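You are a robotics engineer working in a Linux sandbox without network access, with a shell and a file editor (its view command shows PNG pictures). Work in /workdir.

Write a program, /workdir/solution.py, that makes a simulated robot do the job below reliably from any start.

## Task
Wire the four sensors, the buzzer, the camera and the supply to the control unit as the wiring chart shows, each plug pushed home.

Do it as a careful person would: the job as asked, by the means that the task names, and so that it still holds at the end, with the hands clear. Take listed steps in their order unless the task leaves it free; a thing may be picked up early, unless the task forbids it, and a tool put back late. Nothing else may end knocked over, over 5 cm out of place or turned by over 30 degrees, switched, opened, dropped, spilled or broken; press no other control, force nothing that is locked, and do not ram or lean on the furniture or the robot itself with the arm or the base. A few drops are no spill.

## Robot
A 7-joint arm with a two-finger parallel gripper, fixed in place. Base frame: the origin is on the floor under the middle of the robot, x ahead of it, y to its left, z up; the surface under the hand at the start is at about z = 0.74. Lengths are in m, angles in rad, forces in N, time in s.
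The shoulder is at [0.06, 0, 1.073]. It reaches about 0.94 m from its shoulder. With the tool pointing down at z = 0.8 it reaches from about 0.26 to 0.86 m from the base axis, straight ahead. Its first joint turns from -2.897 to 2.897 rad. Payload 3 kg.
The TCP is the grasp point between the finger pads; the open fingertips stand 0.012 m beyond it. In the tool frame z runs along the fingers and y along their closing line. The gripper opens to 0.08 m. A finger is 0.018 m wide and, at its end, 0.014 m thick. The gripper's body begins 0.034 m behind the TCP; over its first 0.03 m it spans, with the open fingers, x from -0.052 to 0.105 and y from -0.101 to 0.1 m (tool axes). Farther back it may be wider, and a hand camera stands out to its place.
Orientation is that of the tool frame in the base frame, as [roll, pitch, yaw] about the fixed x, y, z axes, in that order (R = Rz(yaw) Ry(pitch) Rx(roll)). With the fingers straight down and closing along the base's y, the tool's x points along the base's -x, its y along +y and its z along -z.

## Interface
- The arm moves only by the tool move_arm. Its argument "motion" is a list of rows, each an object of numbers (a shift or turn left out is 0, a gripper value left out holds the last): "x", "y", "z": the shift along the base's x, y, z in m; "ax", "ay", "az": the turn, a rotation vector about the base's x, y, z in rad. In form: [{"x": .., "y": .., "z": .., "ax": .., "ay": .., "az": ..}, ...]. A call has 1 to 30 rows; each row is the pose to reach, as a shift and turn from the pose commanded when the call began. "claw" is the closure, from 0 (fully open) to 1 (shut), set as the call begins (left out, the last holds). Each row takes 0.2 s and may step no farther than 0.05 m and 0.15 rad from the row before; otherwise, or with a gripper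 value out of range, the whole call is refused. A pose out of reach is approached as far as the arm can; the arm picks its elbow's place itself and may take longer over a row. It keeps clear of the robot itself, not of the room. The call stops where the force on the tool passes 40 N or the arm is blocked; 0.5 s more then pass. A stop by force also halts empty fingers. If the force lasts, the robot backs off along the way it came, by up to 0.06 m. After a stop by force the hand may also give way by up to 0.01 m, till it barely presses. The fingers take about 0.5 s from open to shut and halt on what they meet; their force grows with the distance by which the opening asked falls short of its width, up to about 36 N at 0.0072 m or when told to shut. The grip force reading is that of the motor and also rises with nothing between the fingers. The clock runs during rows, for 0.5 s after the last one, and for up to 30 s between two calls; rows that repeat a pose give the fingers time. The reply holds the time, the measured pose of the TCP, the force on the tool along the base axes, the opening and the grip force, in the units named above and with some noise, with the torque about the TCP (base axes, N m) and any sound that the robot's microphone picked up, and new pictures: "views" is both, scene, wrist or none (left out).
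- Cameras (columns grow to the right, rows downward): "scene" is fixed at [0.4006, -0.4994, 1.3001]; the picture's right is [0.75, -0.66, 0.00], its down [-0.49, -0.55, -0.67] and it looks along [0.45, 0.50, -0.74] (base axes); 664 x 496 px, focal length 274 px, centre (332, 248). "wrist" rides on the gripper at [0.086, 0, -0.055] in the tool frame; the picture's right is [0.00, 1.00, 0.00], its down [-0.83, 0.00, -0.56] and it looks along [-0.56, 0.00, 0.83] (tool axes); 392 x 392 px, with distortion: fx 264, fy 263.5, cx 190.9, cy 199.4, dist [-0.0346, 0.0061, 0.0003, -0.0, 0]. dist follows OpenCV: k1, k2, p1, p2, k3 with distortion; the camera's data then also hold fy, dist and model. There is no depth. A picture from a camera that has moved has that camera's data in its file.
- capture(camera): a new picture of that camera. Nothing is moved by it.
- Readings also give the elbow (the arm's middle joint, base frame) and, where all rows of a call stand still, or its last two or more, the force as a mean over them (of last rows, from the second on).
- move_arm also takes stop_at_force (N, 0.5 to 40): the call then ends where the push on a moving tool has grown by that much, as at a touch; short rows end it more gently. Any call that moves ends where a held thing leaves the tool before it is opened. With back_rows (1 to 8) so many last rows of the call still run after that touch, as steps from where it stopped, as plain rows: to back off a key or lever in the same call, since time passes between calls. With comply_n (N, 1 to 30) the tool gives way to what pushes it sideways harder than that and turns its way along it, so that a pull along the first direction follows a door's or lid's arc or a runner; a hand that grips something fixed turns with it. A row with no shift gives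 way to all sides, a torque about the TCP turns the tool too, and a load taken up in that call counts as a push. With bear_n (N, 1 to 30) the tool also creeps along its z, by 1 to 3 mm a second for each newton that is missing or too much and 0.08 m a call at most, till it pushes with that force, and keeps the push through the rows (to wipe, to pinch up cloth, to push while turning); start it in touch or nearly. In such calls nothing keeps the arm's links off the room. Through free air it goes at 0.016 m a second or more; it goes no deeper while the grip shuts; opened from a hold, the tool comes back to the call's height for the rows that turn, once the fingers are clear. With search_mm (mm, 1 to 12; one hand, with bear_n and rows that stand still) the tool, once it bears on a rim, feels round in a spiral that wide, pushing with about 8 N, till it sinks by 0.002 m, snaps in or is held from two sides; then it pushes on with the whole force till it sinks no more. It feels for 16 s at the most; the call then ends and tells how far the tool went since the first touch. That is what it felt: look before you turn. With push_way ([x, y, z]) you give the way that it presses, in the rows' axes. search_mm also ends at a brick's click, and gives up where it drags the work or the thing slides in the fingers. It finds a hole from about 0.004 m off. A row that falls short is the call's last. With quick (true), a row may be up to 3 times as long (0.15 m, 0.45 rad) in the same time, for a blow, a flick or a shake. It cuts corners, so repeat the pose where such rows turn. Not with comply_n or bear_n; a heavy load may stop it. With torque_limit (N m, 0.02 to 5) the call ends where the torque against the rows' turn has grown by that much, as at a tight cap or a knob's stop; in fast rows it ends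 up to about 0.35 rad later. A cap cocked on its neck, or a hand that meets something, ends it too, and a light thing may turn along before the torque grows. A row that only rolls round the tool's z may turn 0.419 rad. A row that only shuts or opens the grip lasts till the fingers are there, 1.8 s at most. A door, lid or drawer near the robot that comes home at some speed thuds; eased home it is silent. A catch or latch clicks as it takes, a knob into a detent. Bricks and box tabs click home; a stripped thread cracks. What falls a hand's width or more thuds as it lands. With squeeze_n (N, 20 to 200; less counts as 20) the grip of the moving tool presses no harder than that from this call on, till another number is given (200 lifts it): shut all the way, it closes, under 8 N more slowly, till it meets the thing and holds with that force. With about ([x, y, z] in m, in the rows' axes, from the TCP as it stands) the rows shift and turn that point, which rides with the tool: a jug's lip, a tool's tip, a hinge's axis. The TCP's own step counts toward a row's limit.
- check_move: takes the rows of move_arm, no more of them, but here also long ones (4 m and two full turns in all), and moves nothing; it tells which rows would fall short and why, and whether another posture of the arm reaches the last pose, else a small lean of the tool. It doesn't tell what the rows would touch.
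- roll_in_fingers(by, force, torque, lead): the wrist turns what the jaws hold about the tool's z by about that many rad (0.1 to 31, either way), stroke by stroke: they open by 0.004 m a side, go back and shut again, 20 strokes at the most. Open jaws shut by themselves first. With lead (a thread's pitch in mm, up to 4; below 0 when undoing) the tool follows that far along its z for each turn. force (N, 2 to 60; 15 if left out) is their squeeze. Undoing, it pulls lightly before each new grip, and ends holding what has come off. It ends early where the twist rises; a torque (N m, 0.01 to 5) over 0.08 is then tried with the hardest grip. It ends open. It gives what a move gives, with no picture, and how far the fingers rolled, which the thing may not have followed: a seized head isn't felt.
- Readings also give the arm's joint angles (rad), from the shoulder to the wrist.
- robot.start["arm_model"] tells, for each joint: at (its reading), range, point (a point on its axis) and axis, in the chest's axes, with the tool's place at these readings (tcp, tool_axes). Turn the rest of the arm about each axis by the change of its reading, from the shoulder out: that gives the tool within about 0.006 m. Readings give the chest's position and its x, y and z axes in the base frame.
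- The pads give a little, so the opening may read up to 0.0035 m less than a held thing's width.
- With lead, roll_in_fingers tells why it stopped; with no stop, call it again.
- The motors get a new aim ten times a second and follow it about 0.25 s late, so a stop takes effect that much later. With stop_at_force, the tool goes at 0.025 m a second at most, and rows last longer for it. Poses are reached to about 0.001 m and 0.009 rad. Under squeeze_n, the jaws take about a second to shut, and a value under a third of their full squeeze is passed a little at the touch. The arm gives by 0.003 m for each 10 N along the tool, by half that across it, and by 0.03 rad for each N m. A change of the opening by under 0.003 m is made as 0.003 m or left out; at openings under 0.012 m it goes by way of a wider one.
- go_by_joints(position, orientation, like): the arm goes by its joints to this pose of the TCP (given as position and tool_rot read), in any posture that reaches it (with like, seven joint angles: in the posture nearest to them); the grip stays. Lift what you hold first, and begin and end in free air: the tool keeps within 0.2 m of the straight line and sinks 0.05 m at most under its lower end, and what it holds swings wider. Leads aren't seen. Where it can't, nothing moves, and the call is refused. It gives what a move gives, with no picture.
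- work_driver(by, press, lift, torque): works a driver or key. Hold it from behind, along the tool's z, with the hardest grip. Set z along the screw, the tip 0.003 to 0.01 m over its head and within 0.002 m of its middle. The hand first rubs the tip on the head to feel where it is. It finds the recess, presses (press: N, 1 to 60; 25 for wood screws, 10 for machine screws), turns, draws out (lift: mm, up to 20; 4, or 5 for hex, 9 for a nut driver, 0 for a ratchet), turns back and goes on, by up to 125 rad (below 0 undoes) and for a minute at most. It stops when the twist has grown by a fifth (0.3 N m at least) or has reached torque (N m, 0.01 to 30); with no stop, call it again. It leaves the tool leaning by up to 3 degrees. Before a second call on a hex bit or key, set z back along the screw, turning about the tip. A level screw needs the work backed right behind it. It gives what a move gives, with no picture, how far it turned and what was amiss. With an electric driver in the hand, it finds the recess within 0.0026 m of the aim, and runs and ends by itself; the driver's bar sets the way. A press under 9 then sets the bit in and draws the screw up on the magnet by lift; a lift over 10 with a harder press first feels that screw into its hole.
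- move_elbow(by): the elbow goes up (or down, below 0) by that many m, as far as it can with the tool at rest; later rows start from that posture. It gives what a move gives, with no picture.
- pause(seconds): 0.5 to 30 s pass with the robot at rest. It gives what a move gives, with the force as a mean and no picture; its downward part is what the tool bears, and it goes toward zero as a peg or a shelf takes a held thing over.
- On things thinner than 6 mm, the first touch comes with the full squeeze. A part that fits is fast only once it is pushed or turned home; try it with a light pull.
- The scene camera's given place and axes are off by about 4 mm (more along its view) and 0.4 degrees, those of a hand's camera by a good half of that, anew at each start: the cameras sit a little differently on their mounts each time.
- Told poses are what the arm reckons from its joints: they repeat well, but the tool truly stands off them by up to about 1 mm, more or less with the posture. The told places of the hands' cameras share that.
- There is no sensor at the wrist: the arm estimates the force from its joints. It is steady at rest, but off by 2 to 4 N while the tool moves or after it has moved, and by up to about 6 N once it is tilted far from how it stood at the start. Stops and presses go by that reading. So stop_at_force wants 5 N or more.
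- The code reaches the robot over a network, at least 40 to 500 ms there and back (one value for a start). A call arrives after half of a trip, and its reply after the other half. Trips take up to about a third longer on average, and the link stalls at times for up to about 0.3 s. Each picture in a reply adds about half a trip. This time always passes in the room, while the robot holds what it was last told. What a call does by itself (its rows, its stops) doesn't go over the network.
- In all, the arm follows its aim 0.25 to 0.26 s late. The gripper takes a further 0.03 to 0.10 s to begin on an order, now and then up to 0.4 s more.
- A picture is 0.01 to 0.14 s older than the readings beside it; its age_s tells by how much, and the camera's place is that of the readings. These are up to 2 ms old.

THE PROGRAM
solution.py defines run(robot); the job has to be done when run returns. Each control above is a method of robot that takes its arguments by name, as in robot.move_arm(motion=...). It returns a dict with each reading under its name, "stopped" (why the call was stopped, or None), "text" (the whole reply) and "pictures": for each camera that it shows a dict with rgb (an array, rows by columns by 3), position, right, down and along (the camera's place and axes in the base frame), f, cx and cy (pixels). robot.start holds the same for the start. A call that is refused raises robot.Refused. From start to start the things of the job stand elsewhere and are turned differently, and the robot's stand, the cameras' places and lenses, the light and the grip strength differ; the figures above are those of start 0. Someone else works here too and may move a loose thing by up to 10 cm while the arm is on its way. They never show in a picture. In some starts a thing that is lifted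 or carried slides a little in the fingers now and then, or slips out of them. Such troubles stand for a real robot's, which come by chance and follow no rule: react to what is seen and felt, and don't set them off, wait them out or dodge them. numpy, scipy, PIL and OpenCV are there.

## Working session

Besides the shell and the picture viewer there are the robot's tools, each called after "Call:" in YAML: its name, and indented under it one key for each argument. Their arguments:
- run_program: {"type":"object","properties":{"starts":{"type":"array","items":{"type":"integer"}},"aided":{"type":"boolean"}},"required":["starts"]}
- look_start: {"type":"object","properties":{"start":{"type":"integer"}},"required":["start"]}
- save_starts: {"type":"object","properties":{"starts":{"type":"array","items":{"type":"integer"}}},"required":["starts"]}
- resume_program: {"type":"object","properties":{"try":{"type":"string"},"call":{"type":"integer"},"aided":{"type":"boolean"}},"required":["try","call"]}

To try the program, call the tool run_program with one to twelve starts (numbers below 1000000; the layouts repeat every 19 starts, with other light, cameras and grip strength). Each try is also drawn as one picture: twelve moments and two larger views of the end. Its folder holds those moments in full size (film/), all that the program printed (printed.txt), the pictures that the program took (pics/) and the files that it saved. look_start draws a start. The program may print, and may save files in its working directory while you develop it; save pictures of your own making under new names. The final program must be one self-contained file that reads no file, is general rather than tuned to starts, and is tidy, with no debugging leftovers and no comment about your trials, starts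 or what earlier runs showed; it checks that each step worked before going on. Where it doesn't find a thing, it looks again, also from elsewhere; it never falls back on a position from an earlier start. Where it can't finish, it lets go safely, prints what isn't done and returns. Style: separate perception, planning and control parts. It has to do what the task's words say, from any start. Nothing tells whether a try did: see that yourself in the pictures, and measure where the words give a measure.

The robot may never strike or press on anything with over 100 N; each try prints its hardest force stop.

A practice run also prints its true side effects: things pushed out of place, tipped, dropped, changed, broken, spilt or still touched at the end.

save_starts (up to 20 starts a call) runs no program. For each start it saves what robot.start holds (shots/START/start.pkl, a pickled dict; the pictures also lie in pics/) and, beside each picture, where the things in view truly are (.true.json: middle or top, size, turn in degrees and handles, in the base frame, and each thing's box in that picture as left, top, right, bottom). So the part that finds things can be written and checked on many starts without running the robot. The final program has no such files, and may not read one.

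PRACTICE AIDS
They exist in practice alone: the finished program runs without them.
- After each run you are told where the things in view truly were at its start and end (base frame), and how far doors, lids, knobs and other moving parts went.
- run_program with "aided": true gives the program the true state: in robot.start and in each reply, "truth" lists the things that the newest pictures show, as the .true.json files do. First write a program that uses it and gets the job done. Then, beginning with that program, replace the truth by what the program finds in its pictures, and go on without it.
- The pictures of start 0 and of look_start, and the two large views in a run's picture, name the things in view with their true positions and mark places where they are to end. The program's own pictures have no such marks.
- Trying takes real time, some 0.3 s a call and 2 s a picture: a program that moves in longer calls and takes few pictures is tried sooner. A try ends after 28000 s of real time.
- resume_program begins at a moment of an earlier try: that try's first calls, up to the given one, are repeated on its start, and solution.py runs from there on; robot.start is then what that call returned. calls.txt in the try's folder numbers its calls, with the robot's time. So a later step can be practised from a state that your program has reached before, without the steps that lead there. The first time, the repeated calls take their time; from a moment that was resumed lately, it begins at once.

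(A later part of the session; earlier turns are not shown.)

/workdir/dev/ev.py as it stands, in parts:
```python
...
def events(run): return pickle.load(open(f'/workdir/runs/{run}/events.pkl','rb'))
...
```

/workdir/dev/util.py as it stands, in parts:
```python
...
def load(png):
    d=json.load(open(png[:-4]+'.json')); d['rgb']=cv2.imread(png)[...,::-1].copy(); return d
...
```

```bash
cd /workdir; cat parts/30_plugs.py parts/40_cords.py
```

```text
# ---------------------------------------------------------------------------
# Perception: plugs
# ---------------------------------------------------------------------------

@dataclass(eq=False)
class Plug:
    colour: str
    middle: np.ndarray
    heading: float          # the way its pin points
    pitch: float = 0.0      # positive with the pin raised
    score: float = 1.0

    @property
    def axis(self):
        return np.cos(self.pitch) * ahead(self.heading) + np.sin(self.pitch) * UP

    @property
    def tail(self):
        return self.middle - PLUG_HALF_LENGTH * self.axis

    def points(self, local):
        """Points given as (along the pin, to the left, up) in the base frame."""
        return place_points(np.r_[self.middle, self.heading, self.pitch][None], local)[0]

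    def distance(self, other):
        """How far the two ends of the plug lie from those of another, on average."""
        turn = PLUG_HALF_LENGTH * (self.axis - other.axis)[:2]
        shift = (self.middle - other.middle)[:2]
        return (np.linalg.norm(shift + turn) + np.linalg.norm(shift - turn)) / 2


def seated_plug(row, name, colour, gap=0.0):
    return Plug(colour, row.point(BODY_HALF_LENGTH + gap, row.sides[name], SOCKET_HEIGHT), row.heading)


def place_points(poses, local):
    """Local points for each pose (x, y, z, heading, pitch): an array of poses by points by 3."""
    heading, pitch = poses[:, 3], poses[:, 4]
    flat = np.stack([np.cos(heading), np.sin(heading), 0 * heading], -1)
    left = np.stack([-np.sin(heading), np.cos(heading), 0 * heading], -1)
    cos, sin = np.cos(pitch)[:, None], np.sin(pitch)[:, None]
    frames = np.stack([cos * flat + sin * UP, left, cos * UP - sin * flat], 1)
    return poses[:, None, :3] + np.asarray(local, float) @ frames


def lattice(*ranges):
    return np.stack(np.meshgrid(*ranges, indexing='ij'), -1).reshape(-1, len(ranges))


def ramp(values, low, high):
    return np.clip((values - low) / (high - low), 0, 1).astype(np.float32)


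class Sight:
    """A view from above with the fingers wide open, sorted into the colours of the leads."""

    def __init__(self, view, row, seated=()):
        self.view, self.row = view, row
        rows, columns = view.rgb.shape[:2]
        pixels = np.dstack(np.meshgrid(np.arange(columns), np.arange(rows)))
        on_table = view.on_level(pixels, row.table)
        self.scale = (view.place[2] - row.table) / view.matrix[0, 0]
        slope = (pixels - view.matrix[:2, 2]) / view.matrix[0, 0]
        fingers = (slope[..., 1] > 0.24) & (np.abs(slope[..., 0]) > 0.3)
        out = row.out(on_table)
        self.valid = (~fingers & (out > 0.003)).astype(np.float32)
        for plug in seated:
            self.valid *= 1 - self.silhouette(plug)
        rgb = cv2.GaussianBlur(view.rgb.astype(np.float32), (0, 0), 0.6)
        rgb /= np.median(rgb[~fingers & (out > 0.03) & (out < 0.3)], axis=0) + 1
        red, green, blue = rgb.transpose(2, 0, 1)
        total = red + green + blue + 0.3
        self.masks = {'red': ramp((red - np.maximum(green, blue)) / total, 0.10, 0.26),
                      'yellow': ramp((np.minimum(red, green) - blue) / total, 0.07, 0.17),
                      'blue': ramp((blue - np.maximum(red, 0.8 * green)) / total, 0.05, 0.15)}
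        coloured = np.max(list(self.masks.values()), axis=0)
        value = np.maximum(rgb.max(2), coloured)
        width = int(0.045 / self.scale) | 1
        bare = cv2.morphologyEx(cv2.GaussianBlur(np.minimum(value * (1 - coloured), 1.25), (0, 0), 1.5),
                                cv2.MORPH_CLOSE, np.ones((width, width), np.uint8))
        shade = value / np.maximum(cv2.blur(bare, (width // 2, width // 2)), 0.15)
        level = np.log(value + 0.08)
        # Black plastic may shine as light as the table and shadows may be dark, but only things have
        # sharp edges: `edge` is +1 on the dark side of one, -1 on its light side and 0 where it is smooth.
        edge = np.tanh((cv2.GaussianBlur(level, (0, 0), 0.003 / self.scale) - level) / 0.1)
        self.outlines = {colour: (2 * mask - 1) * self.valid for colour, mask in self.masks.items()}
        self.outlines['black'] = (edge * (1 - coloured) - coloured) * self.valid
        self.faces = {colour: mask * self.valid for colour, mask in self.masks.items()}
        self.masks = dict(self.faces, black=ramp(shade, 0.72, 0.5) * ramp(edge, 0.0, 0.6) * self.valid)
        self.faces['black'] = ramp(shade, 1.0, 0.7) * (1 - coloured) * self.valid
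        self.metal = ramp(-edge, 0.2, 0.9) * ramp(shade, 0.6, 1.1) * (1 - coloured) * self.valid

        self.things = np.max([1 - self.valid, *self.masks.values()], axis=0)

    def silhouette(self, plug, margin=0.001):
        image = np.zeros(self.view.rgb.shape[:2], np.uint8)
        for half_length, half_width in ((BODY_HALF_LENGTH, BODY_HALF_WIDTH), (PLUG_HALF_LENGTH, 0.003)):
            corners = lattice([-1, 1], [-1, 1], [-1, 1]) * (np.array([half_length, half_width, half_width]) + margin)
            pixels = np.round(np.clip(self.view.project(plug.points(corners)), -2000, 2000)).astype(np.int32)
            cv2.fillConvexPoly(image, cv2.convexHull(pixels), 1)
        return image.astype(np.float32)

    def share_seen(self, plug):
        points = plug.points(np.vstack([1.3 * RIM_POINTS, SLEEVE_POINTS, PIN_POINTS]))
        return float(self.view.sample(self.valid, points[None]).mean())


# Points on the model of a plug, as (along the pin, to the left, up).
RIM_POINTS = np.vstack([lattice(np.linspace(-0.0115, 0.0115, 7), [-BODY_HALF_WIDTH, BODY_HALF_WIDTH], [0]),
                        lattice([-BODY_HALF_LENGTH, BODY_HALF_LENGTH], [-0.0056, -0.0046, 0.0046, 0.0056], [0])])
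RIM_NORMALS = np.sign(RIM_POINTS) * (np.abs(RIM_POINTS) == [BODY_HALF_LENGTH, BODY_HALF_WIDTH, 1])
FACE_POINTS = lattice([-0.011, -0.0055, 0, 0.0055, 0.011], [-0.0045, 0, 0.0045], [BODY_HALF_WIDTH])
SLEEVE_POINTS = np.array([[-0.018, -0.0018, 0], [-0.018, 0.0018, 0], [-0.020, -0.0014, 0],
                          [-0.020, 0.0014, 0], [-0.022, 0, 0], [-0.0245, 0, 0]])
PIN_POINTS = np.array([[0.0195, 0, 0.001], [0.021, 0, 0.001], [0.0225, 0, 0.001]])


def plug_score(sight, colour, poses):
    """How well the picture shows a plug at each pose: near 1 for a free one, under 0.5 for none."""
    def mean(image, points):
        return sight.view.sample(image, points).mean(1)

    edges = place_points(poses, RIM_POINTS)
    normals = place_points(poses, RIM_NORMALS) - poses[:, None, :3]
    faces_camera = np.einsum('pkd,pkd->pk', normals, sight.view.place - edges) > 0
    edges[..., 2] += np.where(faces_camera, -0.0065, 0.0065)
    inside = mean(sight.outlines[colour], edges - 0.0009 * normals)
    outside = mean(sight.outlines[colour], edges + 0.0017 * normals)
    return (0.28 * (inside - outside) + 0.14 * mean(sight.faces[colour], place_points(poses, FACE_POINTS))
            + 0.16 * mean(sight.masks['black'], place_points(poses, SLEEVE_POINTS))
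            + 0.14 * mean(sight.metal, place_points(poses, PIN_POINTS)))


def fit_plug(sights, plug, steps=(0.002, 0.001, 0.0005)):
    """The pose near this one that fits the pictures best; several views also tell height and pitch."""
    pose, score = np.r_[plug.middle, plug.heading, plug.pitch], 0.0
    flat_z = sights[0].row.table + BODY_HALF_WIDTH
    spatial = [-1, 0, 1] if len(sights) > 1 else [0]
    moves = lattice([-1, 0, 1], [-1, 0, 1], spatial, [-1, 0, 1], spatial) * [1, 1, 1, 35, 35]
    for step in steps:
        for _ in range(6):
            poses = pose + step * moves
            scores = np.mean([plug_score(sight, plug.colour, poses) for sight in sights], axis=0)
            sunk = np.maximum(flat_z - poses[:, 2] + BODY_HALF_LENGTH * np.abs(np.sin(poses[:, 4])), 0)
            merit = scores - 20 * sunk - 3 * np.abs(poses[:, 2] - flat_z) - 0.05 * np.abs(poses[:, 4])
            best = int(np.argmax(merit - 1e-6 * np.abs(moves).sum(1)))
            pose, score = poses[best], scores[best]
            if not moves[best].any():
                break
    return Plug(plug.colour, pose[:3], wrap(pose[3]), pose[4], float(score))


def overlap(first, second):
    """The share of one plug's body that lies within the other's, seen from above."""
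    offset = first.points(FACE_POINTS) - second.middle
    return np.mean((np.abs(offset @ ahead(second.heading)) < BODY_HALF_LENGTH)
                   & (np.abs(offset @ left_of(second.heading)) < BODY_HALF_WIDTH))


def distinct(plugs):
    kept = []
    for plug in sorted(plugs, key=lambda plug: -plug.score):
        if all(overlap(plug, other) < 0.25 for other in kept if other.colour == plug.colour):
            kept.append(plug)
    return kept


def plug_candidates(sight, colour, count):
    """Rough poses of plugs, from their top, sleeve and pin in a flat map of the table."""
    row, pitch, reach = sight.row, 0.0015, 18
    height = sight.view.place[2] - row.table
    grid = row.point(np.arange(0.40, -0.01, -pitch)[:, None, None],
                     row.side(sight.view.place) + np.arange(-height, height, pitch)[None, :, None],
                     BODY_HALF_WIDTH)
    top = grid + BODY_HALF_WIDTH * UP
    layers = [(sight.view.sample(sight.outlines[colour], top), RIM_POINTS - 0.0007 * RIM_NORMALS, 0.35),
              (sight.view.sample(sight.faces[colour], top), FACE_POINTS, 0.25),
              (sight.view.sample(sight.masks['black'], grid), SLEEVE_POINTS, 0.22),
              (cv2.dilate(sight.view.sample(sight.metal, grid), np.ones((2, 2), np.uint8)), PIN_POINTS, 0.18)]
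    turns = np.radians(np.arange(0, 360, 10))
    scores = np.zeros((len(turns),) + grid.shape[:2], np.float32)
    for score, turn in zip(scores, turns):
        for layer, points, weight in layers:
            kernel = np.zeros((2 * reach + 1,) * 2, np.float32)
            cells = np.round(Plug(colour, np.zeros(3), turn).points(points)[:, :2] / pitch).astype(int) + reach
            np.add.at(kernel, tuple(cells.T), weight / len(points))
            score += cv2.filter2D(layer, -1, kernel, borderType=cv2.BORDER_CONSTANT)
    best = scores.max(0)
    peaks = np.argwhere((best == ndimage.maximum_filter(best, 5)) & (best > 0.5))
    peaks = sorted(map(tuple, peaks), key=lambda peak: -best[peak])[:count]
    return [Plug(colour, grid[peak], row.heading + turns[scores[:, peak[0], peak[1]].argmax()]) for peak in peaks]


def find_plugs(sight, colours=COLOURS):
    """The plugs that lie on the table in this picture, the clearest first."""
    found = [fit_plug([sight], guess, (0.0015, 0.0007)) for colour in colours
             for guess in plug_candidates(sight, colour, 50 if colour == 'black' else 8)]
    return distinct([plug for plug in found if plug.score > 0.5])



def refit(sights, plug):
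    """The plug fitted to those of the pictures that show it best."""
    shares = [sight.share_seen(plug) for sight in sights]
    return fit_plug([sight for sight, share in zip(sights, shares) if share > max(shares) - 0.1], plug)


def loose_plugs(sights, counts):
    """The clearest plugs of each colour in these pictures, at most as many as `counts` gives."""
    colours = [colour for colour in COLOURS if counts[colour]]
    guesses = distinct([plug for sight in sights for plug in find_plugs(sight, colours)])
    found = distinct([refit(sights, plug) for plug in guesses])
    return [plug for colour in colours
            for plug in [plug for plug in found if plug.colour == colour and plug.score > 0.45][:counts[colour]]]


def clutter(sights, plug, points):
    """How surely something other than the plug fills each of these points: no view shows it empty."""
    points = points.reshape(-1, points.shape[-2], 3)
    filled = np.min([sight.view.sample(sight.things, points, 1.0) for sight in sights], axis=0)
    own = np.min([sight.view.sample(sight.silhouette(plug, 0.0015), points) for sight in sights], axis=0)
    return filled * (1 - own)

# ---------------------------------------------------------------------------
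# Perception: cords
# ---------------------------------------------------------------------------

CORD_STEP = 0.005
LOST = 30.0                 # the cost of a run of cord that the picture does not support at all


def cord_start(sight, plug):
    """Where the cord leaves this plug and which way, as it appears on the level of the table."""
    tail, beyond = sight.view.on_level(sight.view.project([plug.tail, plug.tail - 0.01 * plug.axis]),
                                       sight.row.table + CORD_RADIUS)
    return np.r_[tail[:2], np.arctan2(*(beyond - tail)[1::-1])]


def grow_cord(sight, plug, length, beam=1200):
    """Grow smooth curves from the plug's tail along cord of its colour.

    Returns for each step the curves' ends (x, y, heading), their costs and their parents.
    """
    hidden = np.max([mask for colour, mask in sight.masks.items() if colour != plug.colour], axis=0)
    misfit = (1 - sight.masks[plug.colour]) * (1 - 0.65 * np.maximum(hidden, 0.6 * (1 - sight.valid)))
    misfit = cv2.GaussianBlur(misfit, (0, 0), 0.7)
    bends = np.radians([-26, -17, -10, -4, 0, 4, 10, 17, 26])
    nudges = lattice([-0.0015, 0, 0.0015], [-0.0015, 0, 0.0015], [-0.15, 0, 0.15])
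    steps = [(cord_start(sight, plug) + nudges, np.zeros(len(nudges)), None)]
    for _ in range(int(length / CORD_STEP)):
        ends, costs, _ = steps[-1]
        heading = ends[:, None, 2] + bends
        run = CORD_STEP * np.stack([np.cos(heading), np.sin(heading), 0 * heading], -1)
        tips = np.c_[ends[:, :2], np.full(len(ends), sight.row.table + CORD_RADIUS)][:, None] + run
        seen = (sight.view.sample(misfit, tips, 0.6) + sight.view.sample(misfit, tips - run / 2, 0.6)) / 2
        grown = (costs[:, None] + 1.5 * seen ** 2 + 2.0 * bends ** 2).ravel()
        states = np.dstack([tips[..., :2], heading]).reshape(-1, 3)
        order = np.argsort(grown)
        cells = np.round(states[order] / [0.0015, 0.0015, 0.1]).astype(np.int64) @ [1 << 24, 1 << 12, 1]
        kept = order[np.sort(np.unique(cells, return_index=True)[1])[:beam]]
        steps.append((states[kept], grown[kept], kept // len(bends)))
    return steps


def curve_to(sight, steps, step, index):
    points = []
    for ends, _, parents in steps[step::-1]:
        points.append([*ends[index, :2], sight.row.table + CORD_RADIUS])
        index = None if parents is None else parents[index]
    return np.array(points[::-1])


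def link_costs(sight, plug, others):
    """For each other plug, how badly the picture fits one cord from this plug to it, and that cord."""
    steps = grow_cord(sight, plug, CORD_LENGTH + 0.03)
    links = []
    for other in others:
        goal, best = cord_start(sight, other), (LOST, None)
        for step in range(int((CORD_LENGTH - 0.06) / CORD_STEP), len(steps)):
            ends, costs, _ = steps[step]
            total = (costs + np.sum(((ends[:, :2] - goal[:2]) / 0.005) ** 2, axis=1)
                     + (wrap(ends[:, 2] - goal[2] - np.pi) / 0.4) ** 2
                     + ((step * CORD_STEP - CORD_LENGTH) / 0.015) ** 2)
            if total.min() < best[0]:
                best = (total.min(), curve_to(sight, steps, step, total.argmin()))
        links.append(best)
    return links


def link_table(sights, plugs):
    """The cost of joining each two plugs by one cord, in the picture that supports it best."""
    costs = np.full((len(plugs), len(plugs)), LOST)
    for i, plug in enumerate(plugs):
        for sight in sights:
            if abs(sight.row.side(sight.view.place) - sight.row.side(plug.middle)) < 0.25:
                costs[i] = np.minimum(costs[i], [cost for cost, _ in link_costs(sight, plug, plugs)])
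    return (costs + costs.T) / 2


def pairings(indices):
    """Every way to split the indices into pairs; of an odd number, one is left over."""
    if len(indices) < 2:
        return [[]]
    first, *rest = indices
    ways = [[(first, other), *way] for other in rest for way in pairings([i for i in rest if i != other])]
    return ways + (pairings(rest) if len(indices) % 2 else [])
```

```bash
cd /workdir; cat parts/50_grasp.py parts/55_order.py parts/60_arm.py
```

```text
# ---------------------------------------------------------------------------
# Planning: the grip
# ---------------------------------------------------------------------------

def tool_axes(heading, lean=0.0, roll=0.0):
    """The tool with its fingers down and its camera facing `heading`, tipped forward by `lean`."""
    upright = np.column_stack([-ahead(heading), left_of(heading), -UP])
    return (Rotation.from_rotvec(roll * ahead(heading))
            * Rotation.from_rotvec(-lean * left_of(heading))).as_matrix() @ upright


# The underside of the gripper's body and camera, and the fingers at their usual opening, in the tool frame.
HAND_POINTS = np.vstack([lattice(np.linspace(-0.045, 0.045, 5), np.linspace(-0.1, 0.1, 15), [-0.034]),
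                         lattice([0.065, 0.085, 0.105], np.linspace(-0.045, 0.045, 7), [-0.036])])
FINGER_POINTS = lattice([-FINGER_HALF_WIDTH, 0, FINGER_HALF_WIDTH], [-0.025, -0.012, 0.012, 0.025],
                        [FINGER_TIP, 0, -0.015])


def intrusion(row, seated, position, axes):
    """How deep the hand at this pose reaches into the table, the devices or a seated plug; below 0 if clear."""
    points = position + np.vstack([HAND_POINTS, FINGER_POINTS]) @ axes.T
    out, side, height = row.out(points), row.side(points), points[:, 2] - row.table
    depths = [np.min([0.002 - out, DEVICE_HEIGHT - height, 0.39 - np.abs(side)], axis=0),
              0.02 - height[:len(HAND_POINTS)], 0.001 - height]
    for plug in seated:
        depths.append(np.min([0.042 - out, SOCKET_HEIGHT + 0.01 - height,
                              0.011 - np.abs(side - row.side(plug.middle))], axis=0))
    return np.concatenate(depths).max()


@dataclass
class Grasp:
    plug: Plug
    position: np.ndarray
    axes: np.ndarray
    opening: float
    lean: float             # of the tool against the plug's axis
    cost: float
    entry: np.ndarray       # from the grip to where the fingers come down

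    def hand_for(self, middle, heading):
        """The pose of the tool that brings the held plug level to this place."""
        axes = tool_axes(heading, self.lean)
        return middle - axes @ ((self.plug.middle - self.position) @ self.axes * [1, 0, 1]), axes


class Surroundings:
    """The room around a plug as cubes of 2 mm, along its pin, to its left and above the table."""
    PITCH = 0.002

    def __init__(self, sights, plug, others):
        table = sights[0].row.table
        self.along, self.across, self.height = (np.arange(low, high + 1e-6, self.PITCH) for low, high
                                                in ((-0.06, 0.06), (-0.036, 0.036), (0.002, 0.044)))
        cubes = lattice(self.along, self.across, self.height)
        points = Plug(plug.colour, np.r_[plug.middle[:2], table], plug.heading).points(cubes)
        shape = (len(self.along), len(self.across), len(self.height))
        self.filled = ramp(clutter(sights, plug, points.reshape(*shape, 3)), 0.3, 0.7).reshape(shape)
        for other in others:
            offset = np.abs((points - other.middle) @ np.array([other.axis, left_of(other.heading), UP]).T)
            self.filled[(offset < [BODY_HALF_LENGTH, BODY_HALF_WIDTH, BODY_HALF_WIDTH]).all(1).reshape(shape)] = 1

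    def volume(self, along, across, lowest):
        """What fills the box within these bounds, in cubic millimetres."""
        def share(values, low, high):
            return np.clip(np.minimum(values - low, high - values) / self.PITCH + 0.5, 0, 1)
        return 8 * np.einsum('ijk,i,j,k->', self.filled, share(self.along, *along),
                             share(self.across, *across), share(self.height, lowest, 1.0), optimize=True)

    def in_the_way(self, offset, opening, tip):
        """What fingers that come down here would meet, or shut in between them."""
        reach = opening / 2 + FINGER_THICKNESS + 0.001
        along = (offset - FINGER_HALF_WIDTH - 0.002, offset + FINGER_HALF_WIDTH + 0.001)
        return self.volume(along, (-reach, reach), tip)


def plan_grasps(sights, plug, others, seated):
    """Ways to grip the plug, the best first."""
    row = sights[0].row
    room = Surroundings(sights, plug, others)
    grasps = []
    for offset, opening, rise in itertools.product([-0.006, -0.009, -0.003, 0.0], [0.026, 0.021], [0.0095, 0.0115]):
        grip = plug.middle + offset * plug.axis
        blocked = room.in_the_way(offset, opening, grip[2] + rise - FINGER_TIP - row.table + 0.001)
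        awkward = 25 * abs(offset + 0.006) * 4 + 0.3 * (opening < 0.025) + 0.3 * (rise > 0.01)
        for lean, roll in itertools.product(np.radians([12, 16, 7, 2]), np.radians([0, -7, 7])):
            axes = tool_axes(plug.heading, lean, roll)
            position = grip + rise * Rotation.from_rotvec(roll * ahead(plug.heading)).apply(UP)
            cost = (blocked / 100 + awkward + 2 * abs(lean - 0.21) + 4 * abs(roll)
                    + 1000 * max(intrusion(row, seated, position, axes), 0))
            grasps.append(Grasp(plug, position, axes, opening, lean - plug.pitch, cost, np.zeros(3)))
    return sorted(grasps, key=lambda grasp: grasp.cost)

# ---------------------------------------------------------------------------
# Planning: the order of the work
# ---------------------------------------------------------------------------

def wired_curve(row, sockets):
    """Roughly how the cord between two sockets will lie, as (out, side)."""
    left, right = (row.sides[name] for name in sockets)
    depth = np.sqrt(max((CORD_LENGTH / 2) ** 2 - (0.6 * (left - right)) ** 2, 0.002))
    angle = np.linspace(0, np.pi, 40)
    return np.c_[0.035 + depth * np.sin(angle), (left + right) / 2 + (left - right) / 2 * np.cos(angle)]


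def covering(row, sockets, plug):
    """How much a lead wired to these sockets would get in the way of a loose plug."""
    curve = wired_curve(row, sockets)
    gap = np.linalg.norm(curve - [row.out(plug.middle) + 0.005, row.side(plug.middle)], axis=1)
    return np.max(np.exp(-(gap / 0.028) ** 2) * np.interp(curve[:, 0], [0.05, 0.1], [3, 1]))


def best_order(row, leads, wires, handicaps):
    """The lead and the line of the chart to do next, so that later leads get covered least.

    `leads` are pairs of loose plugs; `handicaps` tell how hard each is to get at right now.
    """
    cover = [[sum(covering(row, wire[1:], plug) for plug in lead) for lead in leads] for wire in wires]
    travel = [[abs(np.mean([row.side(plug.middle) for plug in lead]) - np.mean([row.sides[n] for n in wire[1:]]))
               for lead in leads] for wire in wires]

    @functools.lru_cache(None)
    def finish(open_leads, open_wires):
        options = [(0.0, None)] if not open_leads else []
        for i, j in itertools.product(open_leads, open_wires):
            if leads[i][0].colour == wires[j][0]:
                rest = open_leads - {i}
                cost = sum(cover[j][k] for k in rest) + 15 * travel[j][i] ** 2
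                cost += handicaps[i] if len(open_leads) == len(leads) else 0
                options.append((cost + finish(rest, open_wires - {j})[0], (i, j)))
        return min(options)

    i, j = finish(frozenset(range(len(leads))), frozenset(range(len(wires))))[1]
    return leads[i], wires[j]


def first_move(row, lead, wire, handicap):
    """Which plug of the lead goes in first, and where: the left plug belongs in the left socket."""
    facing = np.arctan2(*sum(plug.axis for plug in lead)[1::-1])
    plugs = sorted(lead, key=lambda plug: -plug.middle @ left_of(facing))

    def cost(k):
        other, name = plugs[1 - k], wire[1 + k]
        return (handicap(plugs[k]) + covering(row, (name, name), other)
                + 5 * np.linalg.norm(other.tail - row.socket(name)))

    k = min((0, 1), key=cost)
    return plugs[k], wire[1 + k], plugs[1 - k]

# ---------------------------------------------------------------------------
# Control: the arm
# ---------------------------------------------------------------------------

def turn_between(first, second):
    return Rotation.from_matrix(second @ first.T).as_rotvec()


class Arm:
    """Moves the tool to poses of the base frame and keeps the last readings."""

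    def __init__(self, robot):
        self.robot = robot
        self.reply = robot.start

    @property
    def position(self):
        return np.array(self.reply['position'], float)

    @property
    def axes(self):
        return Rotation.from_euler('xyz', self.reply['tool_rot']).as_matrix()

    @property
    def opening(self):
        return self.reply['gripper_width']

    def motion(self, poses):
        return [dict(zip(('x', 'y', 'z', 'ax', 'ay', 'az'),
                         map(float, np.r_[position - self.position, turn_between(self.axes, axes)])))
                for position, axes in poses]

    def waypoints(self, poses, step):
        """Short steps through the poses. The hand turns by way of facing away from the robot."""
        def bearing(position, axes):
            return wrap(np.arctan2(-axes[0, 1], axes[1, 1]) - np.arctan2(position[1], position[0]))

        rows, last = [], (self.position, self.axes)
        for pose in poses:
            swing = wrap(np.arctan2(pose[0][1], pose[0][0]) - np.arctan2(last[0][1], last[0][0]))
            spin = (bearing(*pose) - bearing(*last) + swing) * UP
            tip = turn_between(last[1], Rotation.from_rotvec(-spin).as_matrix() @ pose[1])
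            count = int(np.ceil(max(np.linalg.norm(pose[0] - last[0]) / step,
                                    np.hypot(np.linalg.norm(spin), np.linalg.norm(tip)) / 0.12, 1)))
            for share in np.arange(1, count + 1) / count:
                turn = Rotation.from_rotvec(share * spin) * Rotation.from_rotvec(share * tip)
                rows.append((last[0] + share * (pose[0] - last[0]), turn.as_matrix() @ last[1]))
            last = pose
        return rows

    def move(self, *poses, step=0.04, look=False, opening=None, **options):
        """Go through the poses; tells whether the tool got to the last one without a stop."""
        if opening is not None:
            options['claw'] = 1 - opening / 0.08
        rows = self.waypoints(poses, step)
        rows.append(rows[-1])
        while rows:
            batch, rows = rows[:22], rows[22:]
            views = {'views': 'wrist'} if look and not rows else {}
            self.reply = self.robot.move_arm(motion=self.motion(batch), **views, **options)
            if self.reply['stopped'] or np.linalg.norm(self.position - batch[-1][0]) > 0.006:
                return False
            if rows and np.linalg.norm(turn_between(self.axes, batch[-1][1])) > 0.03:
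                return False
        return True

    def rise(self, height, **options):
        """Go straight up, if the tool is lower than this."""
        if self.position[2] > height - 0.003:
            return True
        return self.move((np.r_[self.position[:2], height], self.axes), step=0.02, **options)

    def set_fingers(self, opening):
        self.reply = self.robot.move_arm(motion=[{}] * 3, claw=1 - opening / 0.08)

    def reaches(self, *poses):
        rows = self.waypoints(poses, 0.2)
        rows = rows[::-1][::4][::-1]
        return not self.robot.check_move(motion=self.motion(rows)).get('would fall short')

    def picture(self):
        return self.reply['pictures'].get('wrist') or self.robot.capture(camera='wrist')['pictures']['wrist']
```

```bash
cd /workdir; cat parts/70_eyes.py parts/80_hands.py parts/90_job.py; cat dev/trace.py dev/ev.py dev/build.sh
```

```text
# ---------------------------------------------------------------------------
# Control: looking
# ---------------------------------------------------------------------------

class Eyes:
    """Takes the hand camera to where it sees what is asked for."""

    def __init__(self, arm):
        self.arm = arm
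        self.row, self.mount = None, np.zeros(6)

    def take_picture(self, poses):
        """A picture from the first of these poses that the arm reaches, with the fingers wide open."""
        self.arm.rise((self.row.table if self.row else TABLE_Z) + 0.11)
        for pose in poses:
            if self.arm.reaches(pose):
                self.arm.move(pose, look=True, opening=0.08)
                return self.arm.picture()
        return None

    def find_row(self):
        """Find the sockets roughly, then measure them and the camera's mount from six sides."""
        position, axes = self.arm.position, self.arm.axes
        picture = self.arm.picture()
        for turn in np.radians([25, -25, 50, -50, 75]):
            row, support = guess_row(*ring_candidates(View(picture)))
            if support > 1.2:
                self.row = row
                pictures = [self.take_picture([(row.point(out, side, 0.17), tool_axes(row.heading + np.radians(yaw)))
                                               for out in (0.12, 0.16, 0.2)])
                            for side, yaw in ((0.27, -20), (0.2, 20), (0.03, -25), (0.03, 25), (-0.18, -20), (-0.26, 20))]
                for _ in range(2):
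                    self.row, self.mount, seen = adjust_row([p for p in pictures if p], self.row, self.mount)
                if len(seen) >= len(SOCKETS) - 1:
                    return True
                self.row, self.mount = None, np.zeros(6)
            spin = Rotation.from_rotvec(turn * UP)
            picture = self.take_picture([(spin.apply(position), spin.as_matrix() @ axes)]) or picture
        return False

    def sights(self, choices, seated):
        """A view for each list of camera poses (place, heading, lean), from the first in reach."""
        pictures = [self.take_picture([(place - tool_axes(heading, lean) @ CAMERA_IN_TOOL, tool_axes(heading, lean))
                                       for place, heading, lean in poses]) for poses in choices]
        return [Sight(View(picture, self.mount), self.row, seated) for picture in pictures if picture]

    def overhead(self, sides, seated, out=0.17, height=0.28):
        """Views from above at these places along the row, beginning at the nearer end."""
        sides = sorted(sides, reverse=self.row.side(self.arm.position) > np.mean(sides))
        return self.sights([[(self.row.point(out + back, side, height), self.row.heading, np.radians(lean))
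                             for back, lean in ((0, -22), (0.02, -20), (0.05, -16), (0.09, -12))]
                            for side in sides], seated)

    def around(self, plug, seated):
        """Close views of a plug from its left, its right and along its axis."""
        outward = np.arctan2(plug.middle[1], plug.middle[0])
        lengthwise = plug.heading + np.pi * (abs(wrap(plug.heading - outward)) > np.pi / 2)
        choices = []
        for gaze in (lengthwise + np.pi / 2, lengthwise - np.pi / 2, lengthwise):
            heading = outward + np.clip(wrap(gaze - outward), -1.6, 1.6)
            choices.append([(np.r_[plug.middle[:2], self.row.table + 0.2] - 0.085 * ahead(gaze) - back * ahead(outward),
                             heading, np.radians(-10)) for back in (0, 0.025, 0.05, 0.08, 0.12)])
        return self.sights(choices, seated)

# ---------------------------------------------------------------------------
# Control: picking, carrying and plugging
# ---------------------------------------------------------------------------

class Hands:
    CARRY_HEIGHT = 0.075
    STAND_OFF = 0.019           # from the seat; the pin's tip is then 9 mm clear of the socket

    def __init__(self, arm, row):
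        self.arm, self.row = arm, row

    def holding(self):
        return 0.0135 < self.arm.opening < 0.017

    def let_go(self, opening=0.022):
        self.arm.set_fingers(opening)
        self.arm.rise(self.row.table + 0.11, stop_at_force=12)

    def pick(self, grasp):
        """Grip the plug where it lies; tells whether it alone is between the fingers."""
        arm, entry = self.arm, grasp.position + grasp.entry
        above = np.r_[entry[:2], self.row.table + 0.07]
        if not arm.move((above + 0.04 * UP, grasp.axes), (above, grasp.axes), opening=grasp.opening):
            return False
        if arm.move((entry, grasp.axes), (grasp.position, grasp.axes), step=0.02, stop_at_force=7):
            arm.set_fingers(0.0)
            if self.holding():
                return True
        self.let_go(grasp.opening)
        return False

    def carry(self, position, axes):
        """Lift the held plug over the others and lower it to this pose; stops if its cord snags."""
        arm, level = self.arm, self.row.table + self.CARRY_HEIGHT
        lifted = np.r_[arm.position[:2], max(level, arm.position[2])]
        return (arm.move((lifted, arm.axes), (np.r_[position[:2], level], axes), (position, axes), stop_at_force=9)
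                and self.holding())

    def put_down(self, grasp, place, heading):
        position, axes = grasp.hand_for(np.r_[place[:2], self.row.table + BODY_HALF_WIDTH + 0.001], heading)
        if not self.carry(position, axes):
            self.arm.move((np.r_[self.arm.position[:2], position[2]], self.arm.axes), stop_at_force=6)
        self.let_go()

    def push_home(self, seat):
        """Push the held plug in until it sinks no more; tells whether it snapped into its seat."""
        arm, way = self.arm, ahead(self.row.heading)
        arm.reply = arm.robot.move_arm(motion=[{}] * 2, bear_n=30, search_mm=5, push_way=way.tolist())
        miss = seat - arm.position
        return 'snap' in (arm.reply.get('heard') or '') and self.holding() and abs(miss @ way) < 0.007

    def plug_in(self, grasp, name):
        """Take the held plug to the socket and push it home; else it is laid down in front of it."""
        seat, axes = grasp.hand_for(seated_plug(self.row, name, grasp.plug.colour).middle, self.row.heading)
        ready = seat - self.STAND_OFF * ahead(self.row.heading)
        if self.carry(ready, axes):
            self.arm.move((ready, axes))
            if self.push_home(seat):
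                self.let_go()
                return True
            self.arm.move((ready, axes), step=0.005)
        if self.holding():
            self.put_down(grasp, self.row.point(0.11, self.row.side(self.arm.position), 0), self.row.heading)
        else:
            self.let_go()
        return False

# ---------------------------------------------------------------------------
# The job
# ---------------------------------------------------------------------------

class Wiring:
    """Keeps what has been plugged in, and works through the chart."""

    def __init__(self, arm, eyes):
        self.arm, self.eyes, self.row = arm, eyes, eyes.row
        self.hands = Hands(arm, self.row)
        self.seated = {}
        self.bystanders = []

    def open_sockets(self):
        return [(colour, name) for colour, *names in CHART for name in names if name not in self.seated]

    def look_over_table(self):
        seated = list(self.seated.values())
        sights = self.eyes.overhead([-0.27, -0.09, 0.09, 0.27], seated)
        counts = {colour: sum(c == colour for c, _ in self.open_sockets()) for colour in COLOURS}
        return sights, loose_plugs(sights, counts)

    def black_links(self, plugs):
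        sides = [self.row.side(plug.middle) for plug in plugs]
        stations = {min((-0.24, -0.08, 0.08, 0.24), key=lambda station: abs(station - side)) for side in sides}
        sights = self.eyes.overhead(list(stations), [], out=0.25, height=0.36)
        return link_table(sights, plugs)

    def next_step(self):
        sights, loose = self.look_over_table()
        seated = list(self.seated.values())
        black = [plug for plug in loose if plug.colour == 'black']
        for colour, *names in CHART:
            done = [name for name in names if name in self.seated]
            if len(done) == 1:
                name = names[names[0] in self.seated]
                plugs = [plug for plug in loose if plug.colour == colour]
                if len(plugs) > 1:
                    costs = self.black_links([self.seated[done[0]], *black])
                    stayed = [min([plug.distance(other) for other in self.bystanders]) < 0.008 for plug in black]
                    total = [costs[0, k] + 10 * stayed[k - 1]
                             + min(sum(costs[pair] for pair in way)
                                   for way in pairings([i for i in range(1, len(costs)) if i != k]))
                             for k in range(1, len(costs))]
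                    self.note('partner', total=total, stayed=stayed, costs=costs)
                    plugs = [black[int(np.argmin(total))]]
                return (plugs[0], name, loose) if plugs else None
        leads = [[plug for plug in loose if plug.colour == colour] for colour in COLOURS[1:]]
        if len(black) > 2:
            costs = self.black_links(black)
            self.note('pairs', costs=costs)
            way = min(pairings(list(range(len(black)))), key=lambda way: sum(costs[pair] for pair in way))
            leads += [[black[i], black[j]] for i, j in way]
        else:
            leads.append(black)
        leads = [lead for lead in leads if len(lead) == 2]
        if not leads:
            return None

        @functools.lru_cache(None)
        def handicap(plug):
            views = sorted(sights, key=lambda sight: abs(self.row.side(sight.view.place) - self.row.side(plug.middle)))
            others = [other for other in loose if other is not plug]
            return min(plan_grasps(views[:2], plug, others, seated)[0].cost / 3, 2)

        wires = [wire for wire in CHART if wire[1] not in self.seated]
        lead, wire = best_order(self.row, leads, wires, [sum(map(handicap, lead)) for lead in leads])
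        plug, name, partner = first_move(self.row, lead, wire, handicap)
        self.bystanders = [other for other in black if other not in lead]
        return plug, name, loose

    def wire(self, plug, name, loose):
        seated = list(self.seated.values())
        sights = self.eyes.around(plug, seated)
        close = fit_plug(sights, plug)
        self.note('close', plug=close, before=plug)
        if close.score < 0.45:
            return
        goal = seated_plug(self.row, name, plug.colour)
        grasps = plan_grasps(sights, close, [other for other in loose if other is not plug], seated)
        reached = functools.lru_cache(None)(
            lambda lean: self.arm.reaches((goal.middle + 0.01 * UP, tool_axes(self.row.heading, lean))))
        for grasp in grasps[:60]:
            if reached(grasp.lean) and self.arm.reaches((grasp.position, grasp.axes)):
                self.note('grasp', grasp=grasp)
                if self.hands.pick(grasp) and self.hands.plug_in(grasp, name):
                    self.seated[name] = goal
                return

    def note(self, *args, **values):
        pass

    def work(self):
        for _ in range(22):
            if not self.open_sockets():
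                break
            step = self.next_step()
            self.note('step', step=step)
            if step:
                self.wire(*step)
        self.look_over_table()


def run(robot):
    arm = Arm(robot)
    eyes = Eyes(arm)
    if not eyes.find_row():
        print('Not done: the sockets were not found.')
        return
    job = Wiring(arm, eyes)
    job.work()
    print('Not done:', job.open_sockets())

# ---- development only: logging ----
import pickle as _pk, time as _tm
_LOG=open('log.txt','w'); _EV=[]; _ST={'call':0,'truth':None,'row':None,'pic':0}
np.set_printoptions(precision=1,suppress=True,linewidth=200)
def _log(*a): print(*a,file=_LOG,flush=True)
def _rs(p):
    r=_ST['row']; return '(%.0f,%.0f,%.1f)'%(1000*r.out(p),1000*r.side(p),1000*(p[2]-r.table)) if r else str(p)
def _tp():
    return [Plug(t['name'].split()[0],np.array(t['centre']),np.radians(t['yaw']+90),np.radians(90-t['tilt'])) for t in (_ST['truth'] or []) if 'plug' in t['name']]
def _ps(p):
    s='%s%s h%.0f p%.0f s%.2f'%(p.colour,_rs(p.middle),np.degrees(wrap(p.heading-_ST['row'].heading)),np.degrees(p.pitch),p.score)
    T=[(np.linalg.norm(t.middle-p.middle),k,t) for k,t in enumerate(_tp()) if t.colour==p.colour]
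    if T:
        d,k,t=min(T,key=lambda x:x[0]); e=(p.middle-t.middle)*1000
        s+=' [T%d e%.1f,%.1f,%.1f dh%.0f tp%.0f]'%(k,e@ahead(t.heading),e@left_of(t.heading),e[2],np.degrees(wrap(p.heading-t.heading)),np.degrees(t.pitch)) if d<0.015 else ' [T?]'
    return s
class _Robot:
    def __init__(s,r): s.r=r; s.start=r.start; s.Refused=r.Refused; _ST['truth']=r.start.get('truth')
    def __getattr__(s,n):
        f=getattr(s.r,n)
        def g(**k):
            r=f(**k); _ST['call']+=1
            if n=='check_move':
                if r.get('would fall short'): _log('   unreachable')
                return r
            if r.get('pictures') and r.get('truth'): _ST['truth']=r['truth']
            if n=='move_arm':
                quiet='views' in k and not r.get('stopped') and not r.get('heard')
                if not quiet: _log('  #%d t%.0f'%(_ST['call'],r['t']),len(k['motion']),{a:(round(b,2) if isinstance(b,float) else b) for a,b in k.items() if a not in('motion','push_way','views')},_rs(np.array(r['position'])),'w%.1f'%(1000*r['gripper_width']),'F',r['wrist_force'],r.get('heard') or '',r.get('the tool went since the first touch') or '',(r.get('stopped') or '')[:110])
            return r
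        return g
def _dump(x):
    if isinstance(x,Plug): return dict(plug=(x.colour,x.middle,x.heading,x.pitch,x.score))
    return x
_sights=Eyes.sights
def _sights2(s,choices,seated):
    _ST['row']=s.row
    S=_sights(s,choices,seated)
    _EV.append(dict(call=_ST['call'],kind=_sys._getframe(1).f_code.co_name,pics=[x.view.picture for x in S],seated=[_dump(p) for p in seated],truth=_ST['truth'],row=(s.row.middle,s.row.heading,s.row.sides,s.mount),notes=[]))
    _log(' ev',len(_EV)-1,_EV[-1]['kind'],'#%d'%_ST['call'],len(S))
    return S
import sys as _sys
Eyes.sights=_sights2
def _note(s,tag,**v):
    if tag=='step':
        if v['step'] is None: _log('STEP none'); return
        _log('STEP',v['step'][1],_ps(v['step'][0]))
        _log('    loose:','; '.join(_ps(p) for p in v['step'][2]))
    elif tag=='close': _log(' close',_ps(v['plug']))
    elif tag=='grasp':
        g=v['grasp']; _log(' grasp cost %.2f off %.1f rise %.1f open %.0f lean %.0f roll %.0f entry'%(g.cost,1000*(g.position-g.plug.middle)@g.plug.axis,1000*(g.position-g.plug.middle)[2],1000*g.opening,np.degrees(g.lean),np.degrees(np.arcsin(g.axes[2,1]))),g.entry*1000)
    else: _log(' ',tag,{a:(_ps(b) if isinstance(b,Plug) else np.round(np.array(b,float),1).tolist() if isinstance(b,(list,np.ndarray)) else b) for a,b in v.items()})
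    if _EV: _EV[-1]['notes'].append((tag,{a:_dump(b.plug if isinstance(b,Grasp) else b) for a,b in v.items() if a!='step'}))
Wiring.note=_note
_run=run
def run(robot):
    t0=_tm.time()
    try: _run(_Robot(robot))
    except Exception:
        import traceback; _log(traceback.format_exc()); print('CRASH',traceback.format_exc()[-300:])
    finally:
        _pk.dump(_EV,open('events.pkl','wb')); _log('real time',round(_tm.time()-t0),'cpu',round(_tm.process_time()))
import sys; sys.path.insert(0,'/workdir/dev')
from util import *; from draw import draw
S=lib()
def events(run): return pickle.load(open(f'/workdir/runs/{run}/events.pkl','rb'))
def plug(d): return S.Plug(*d['plug'])
def rowof(e): return S.Row(*e['row'][:3])
def sights(e,seated=True):
    row=rowof(e); return [S.Sight(S.View(p,e['row'][3]),row,[plug(d) for d in e['seated']] if seated else []) for p in e['pics']]
def truth(e): return [S.Plug(t['name'].split()[0],np.array(t['centre']),np.radians(t['yaw']+90),np.radians(90-t['tilt'])) for t in (e['truth'] or []) if 'plug' in t['name']]
if __name__=='__main__':
    # usage: ev.py scale cols run:ev[,ev] ...
    sc,cols=float(sys.argv[1]),int(sys.argv[2]); ims=[]
    for a in sys.argv[3:]:
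        run,ks=a.split(':'); E=events(run)
        for k in ks.split(','):
            k,_,sub=k.partition('.'); e=E[int(k)]; row=rowof(e)
            V=[S.View(p,e['row'][3]) for p in e['pics']]
            if e['kind']=='overhead': V.sort(key=lambda v:-row.side(v.place))
            P=[plug(v['plug']) for t,v in e['notes'] if t=='close']
            ims+=[draw(S,v,P,sc,label=f'{run[-7:]} {k}.{i}') for i,v in enumerate(V) if not sub or str(i) in sub]
    sheet(ims,cols)
cd /workdir; if [ "$1" = final ]; then cat parts/*.py > solution.py; else cat parts/*.py dev/trace.py > solution.py; fi; python3 -m py_compile solution.py && wc -l solution.py
```

```bash
cd /workdir; cat dev/util.py dev/draw.py dev/x4.py; ls runs/010_start0 runs/009_start0; ls shots/0 shots/0/pics; python3 -c "
import json;print(json.dumps(json.load(open('shots/0/pics/000_wrist.true.json')))[:1500])"; cat start0/pics/000_scene.json
```

```text
import json,glob,os,cv2,numpy as np,pickle,sys,types
def load(png):
    d=json.load(open(png[:-4]+'.json')); d['rgb']=cv2.imread(png)[...,::-1].copy(); return d
def pics(run): return sorted(glob.glob(f'/workdir/runs/{run}/pics/*_wrist.png'))
def lib():
    src=''.join(open(p).read() for p in sorted(glob.glob('/workdir/parts/*.py')))
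    open('/workdir/tmp/sol_lib.py','w').write(src)
    sys.path.insert(0,'/workdir/tmp'); import sol_lib; return sol_lib
def sheet(ims,cols,out='/workdir/tmp/a.png'):
    h=max(i.shape[0] for i in ims); w=max(i.shape[1] for i in ims)
    ims=[cv2.copyMakeBorder(i,0,h-i.shape[0],0,w-i.shape[1],cv2.BORDER_CONSTANT) for i in ims]
    while len(ims)%cols: ims.append(ims[0]*0)
    cv2.imwrite(out,np.vstack([np.hstack(ims[k:k+cols]) for k in range(0,len(ims),cols)]))
def up(png,sc=1.0,label=True):
    im=cv2.imread(png)
    if im.shape[1]==392: im=im[::-1,::-1]
    im=cv2.resize(im,None,fx=sc,fy=sc,interpolation=cv2.INTER_CUBIC)
    if label: cv2.putText(im,os.path.basename(png)[:-10],(5,18),0,0.6,(0,255,0),2)
    return im
if __name__=='__main__':
    run,cols,sc=sys.argv[1],int(sys.argv[2]),float(sys.argv[3])
    P=sorted(glob.glob(f'/workdir/runs/{run}/pics/*.png'))
    num=lambda p:int(os.path.basename(p).split('_')[0])
    sel=[]
    for a in sys.argv[4:]:
        lo,hi=(a.split('-')+[a])[:2]; sel+=[p for p in P if int(lo)<=num(p)<=int(hi)]
    sheet([up(p,sc) for p in sel],cols)
import cv2,numpy as np
COL={'black':(255,255,255),'red':(255,0,255),'yellow':(0,140,255),'blue':(255,255,0)}
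def draw(S,view,plugs,sc=1.5,paths=(),label=''):
    im=cv2.resize(view.rgb[...,::-1],None,fx=sc,fy=sc,interpolation=cv2.INTER_CUBIC)[::-1,::-1].copy()
    H,W=im.shape[:2]
    def px(P): 
        q=(view.project(P)+0.5)*sc-0.5
        return np.round(np.stack([W-1-q[...,0],H-1-q[...,1]],-1)).astype(np.int32)
    for k,p in enumerate(paths):
        cv2.polylines(im,[px(p)],False,[(0,255,0),(0,0,255),(255,128,0),(255,0,255)][k%4],1)
    for k,p in enumerate(plugs):
        c=px(p.points([[.015,.008,.008],[.025,0,0],[.015,-.008,.008],[-.015,-.008,.008],[-.015,.008,.008]]))
        cv2.polylines(im,[c],True,COL[p.colour],1); cv2.putText(im,f'{k}:{p.score:.2f}',tuple(map(int,c[1]+[-15,-4])),0,0.38,(0,255,0),1)
    cv2.putText(im,label,(5,18),0,0.6,(0,255,0),2)
    return im

def xleads(job):
    sights=job.eyes.overhead([-0.22,0,0.22],list(job.seated.values()),out=0.23,height=0.36)
    loose=loose_plugs(sights,dict(black=8,blue=2,yellow=2,red=2)); leads=[]
    for c in COLOURS:
        P=[p for p in loose if p.colour==c]; best={}
        for i,p in enumerate(P):
            for s in sights:
                for j,l in enumerate(link_costs(s,p,P)):
                    if j>i and l[0]<best.get((i,j),(99,))[0]: best[i,j]=l
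        way=min(pairings(list(range(len(P)))),key=lambda w:sum(best[p][0] for p in w))
        leads+=[(P[i],P[j],best[i,j][1]) for i,j in way]
    return sights,loose,leads
def xpull(job,lead):
    arm,row=job.arm,job.row; a,b,curve=lead
    need=0.22-min(row.out(a.middle),row.out(b.middle))
    if need<0.02 or curve is None: return
    k=len(curve)//2; g=curve[k].copy(); t=curve[k+2]-curve[k-2]; h=np.arctan2(t[1],t[0])
    h=min((h,h+np.pi),key=lambda x:abs(wrap(x-np.arctan2(g[1],g[0]))))
    R=tool_axes(h); g[2]=row.table+0.012
    _log('PULL',a.colour,_rs(g),need)
    arm.move((g+0.1*UP,R),(g+0.015*UP,R),opening=0.016)
    arm.move((g-0.003*UP,R),stop_at_force=6,step=0.005)
    arm.move((arm.position+0.001*UP,R)); arm.set_fingers(0)
    e=g-need*ahead(row.heading)+0.004*UP
    _log(' reach',arm.reaches((e,R)),np.hypot(*e[:2]))
    arm.move((g+0.004*UP,R),(e,R),step=0.015)
    arm.set_fingers(0.016); arm.rise(row.table+0.11)
def xpush(job,lead,sights):
    arm,row=job.arm,job.row
    for p in lead[:2]:
        if row.out(p.middle)>0.2: continue
        s=job.eyes.overhead([row.side(p.middle)],[],out=row.out(p.middle)+0.04,height=0.26)
        c=[q for q in find_plugs(s[0],[p.colour]) if q.score>0.6]; p=min(c,key=lambda q:q.distance(p))
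        g=plan_grasps(s,p,[],[])[0]
        if job.hands.pick(g):
            pos,R=g.hand_for(row.point(0.22,row.side(p.middle),0.009),row.heading)
            arm.move((arm.position+0.008*UP,arm.axes),(pos+0.008*UP,R),(pos,R),step=0.015); job.hands.let_go()
def xwork(job):
    sights,loose,leads=xleads(job)
    leads.sort(key=lambda l:-job.row.out(l[0].middle))
    bymode=job.row.out(np.zeros(3))>0.7
    for k,lead in enumerate(leads):
        if job.row.heading>0.4: xpush(job,lead,sights)
        else: xpull(job,lead)
        job.eyes.overhead([job.row.side(lead[0].middle)],[],out=0.25,height=0.36)
    job.eyes.overhead([-0.22,0,0.22],[],out=0.25,height=0.36)
Wiring.work=xwork
runs/009_start0:
calls.txt
events.pkl
film
film.png
log.txt
pics
printed.txt
solution.py

runs/010_start0:
calls.txt
events.pkl
film
film.png
log.txt
pics
printed.txt
solution.py
shots/0:
pics
start.pkl

shots/0/pics:
000_scene.json
000_scene.png
000_scene.true.json
000_wrist.json
000_wrist.png
000_wrist.true.json
{"time_s": 0.0, "things": [{"name": "black lead", "centre": [0.422, 0.221, 0.743], "corners": [[0.35, 0.243, 0.741], [0.354, 0.197, 0.741], [0.517, 0.199, 0.748], [0.515, 0.249, 0.748]], "top_z": 0.748, "box": [287, -6, 373, 134]}, {"name": "black plug", "centre": [0.538, 0.25, 0.748], "size": [0.016, 0.016, 0.05], "yaw": -88.0, "tilt": 90, "foot_top_z": [0.74, 0.756], "box": [315, 131, 335, 167]}, {"name": "black plug", "centre": [0.54, 0.2, 0.748], "size": [0.016, 0.016, 0.05], "yaw": -88.0, "tilt": 90, "foot_top_z": [0.74, 0.756], "box": [278, 133, 296, 169]}, {"name": "black lead", "centre": [0.457, 0.141, 0.743], "corners": [[0.388, 0.129, 0.742], [0.545, 0.099, 0.748], [0.554, 0.148, 0.748], [0.391, 0.178, 0.742]], "top_z": 0.748, "box": [210, -1, 297, 160]}, {"name": "black plug",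 "centre": [0.576, 0.144, 0.748], "size": [0.016, 0.016, 0.05], "yaw": -101.0, "tilt": 90, "foot_top_z": [0.74, 0.756], "box": [233, 159, 250, 191]}, {"name": "black plug", "centre": [0.567, 0.095, 0.748], "size": [0.016, 0.016, 0.05], "yaw": -101.0, "tilt": 90, "foot_top_z": [0.74, 0.756], "box": [200, 152, 215, 185]}, {"name": "black lead", "centre": [0.516, -0.063, 0.745], "corners": [[0.446, -0.072, 0.743], [0.607, -0.099, 0.748], [0.61, -0.059, 0.748], [0.449, -0.027, 0.746]], "top_z": 0.748, "box": [55, 64, 114, 196]}, {"name": "black plug", "centre": [0.632, -0.064, 0.748], "size": [0.016, 0.016, 0.05], "yaw": -102.0, "tilt": 89, "foot_top_z": [0.74, 0.756], "box": [94, 194, 108, 221]},
{"position": [0.4006, -0.4994, 1.3001], "right": [0.7472, -0.6646, 0.0], "down": [-0.4929, -0.5542, -0.6708], "along": [0.4458, 0.5012, -0.7417], "f": 273.6, "cx": 332.0, "cy": 248.0, "age_s": 0.026}
```

View /workdir/start0/pics/000_scene.png

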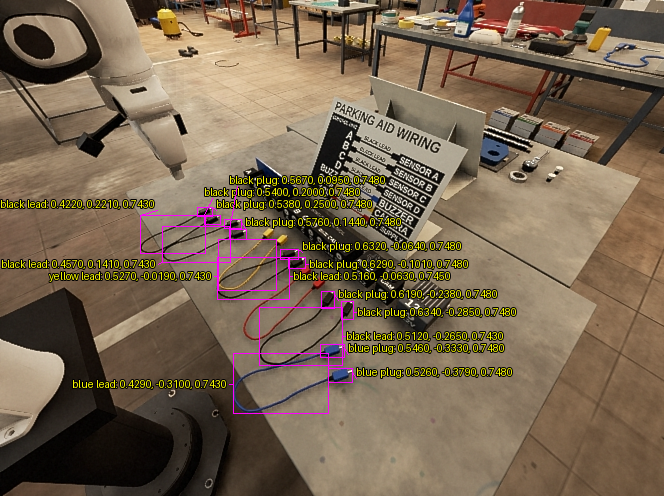

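```bash
cd /workdir; python3 - <<'E'
import sys; sys.path.insert(0,'dev')
from ev import *
for r in ['009_start0','009_start2','009_start6','010_start0','010_start2','010_start5','010_start6']:
    E=events(r); print(r,len(E),[(i,e['kind'][0],len(e['pics']),len(e['seated'])) for i,e in enumerate(E)][:70:1] if r.startswith('010') else len(E))
E
python3 dev/ev.py 1.3 3 010_start0:0 010_start5:0 010_start6:0
```

```text
009_start0 67 67
009_start2 51 51
009_start6 52 52
010_start0 9 [(0, 'o', 3, 0), (1, 'o', 1, 0), (2, 'o', 1, 0), (3, 'o', 0, 0), (4, 'o', 1, 0), (5, 'o', 0, 0), (6, 'o', 0, 0), (7, 'o', 0, 0), (8, 'o', 0, 0)]
010_start2 23 [(0, 'o', 3, 0), (1, 'o', 1, 0), (2, 'o', 1, 0), (3, 'o', 1, 0), (4, 'o', 1, 0), (5, 'o', 1, 0), (6, 'o', 1, 0), (7, 'o', 1, 0), (8, 'o', 1, 0), (9, 'o', 1, 0), (10, 'o', 1, 0), (11, 'o', 1, 0), (12, 'o', 1, 0), (13, 'o', 1, 0), (14, 'o', 1, 0), (15, 'o', 1, 0), (16, 'o', 1, 0), (17, 'o', 1, 0), (18, 'o', 1, 0), (19, 'o', 1, 0), (20, 'o', 1, 0), (21, 'o', 1, 0), (22, 'o', 3, 0)]
010_start5 23 [(0, 'o', 3, 0), (1, 'o', 1, 0), (2, 'o', 1, 0), (3, 'o', 1, 0), (4, 'o', 1, 0), (5, 'o', 1, 0), (6, 'o', 1, 0), (7, 'o', 1, 0), (8, 'o', 1, 0), (9, 'o', 1, 0), (10, 'o', 1, 0), (11, 'o', 1, 0), (12, 'o', 1, 0), (13, 'o', 1, 0), (14, 'o', 1, 0), (15, 'o', 1, 0), (16, 'o', 1, 0), (17, 'o', 1, 0), (18, 'o', 1, 0), (19, 'o', 1, 0), (20, 'o', 1, 0), (21, 'o', 1, 0), (22, 'o', 3, 0)]
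010_start6 9 [(0, 'o', 3, 0), (1, 'o', 0, 0), (2, 'o', 0, 0), (3, 'o', 0, 0), (4, 'o', 0, 0), (5, 'o', 0, 0), (6, 'o', 0, 0), (7, 'o', 0, 0), (8, 'o', 0, 0)]
```

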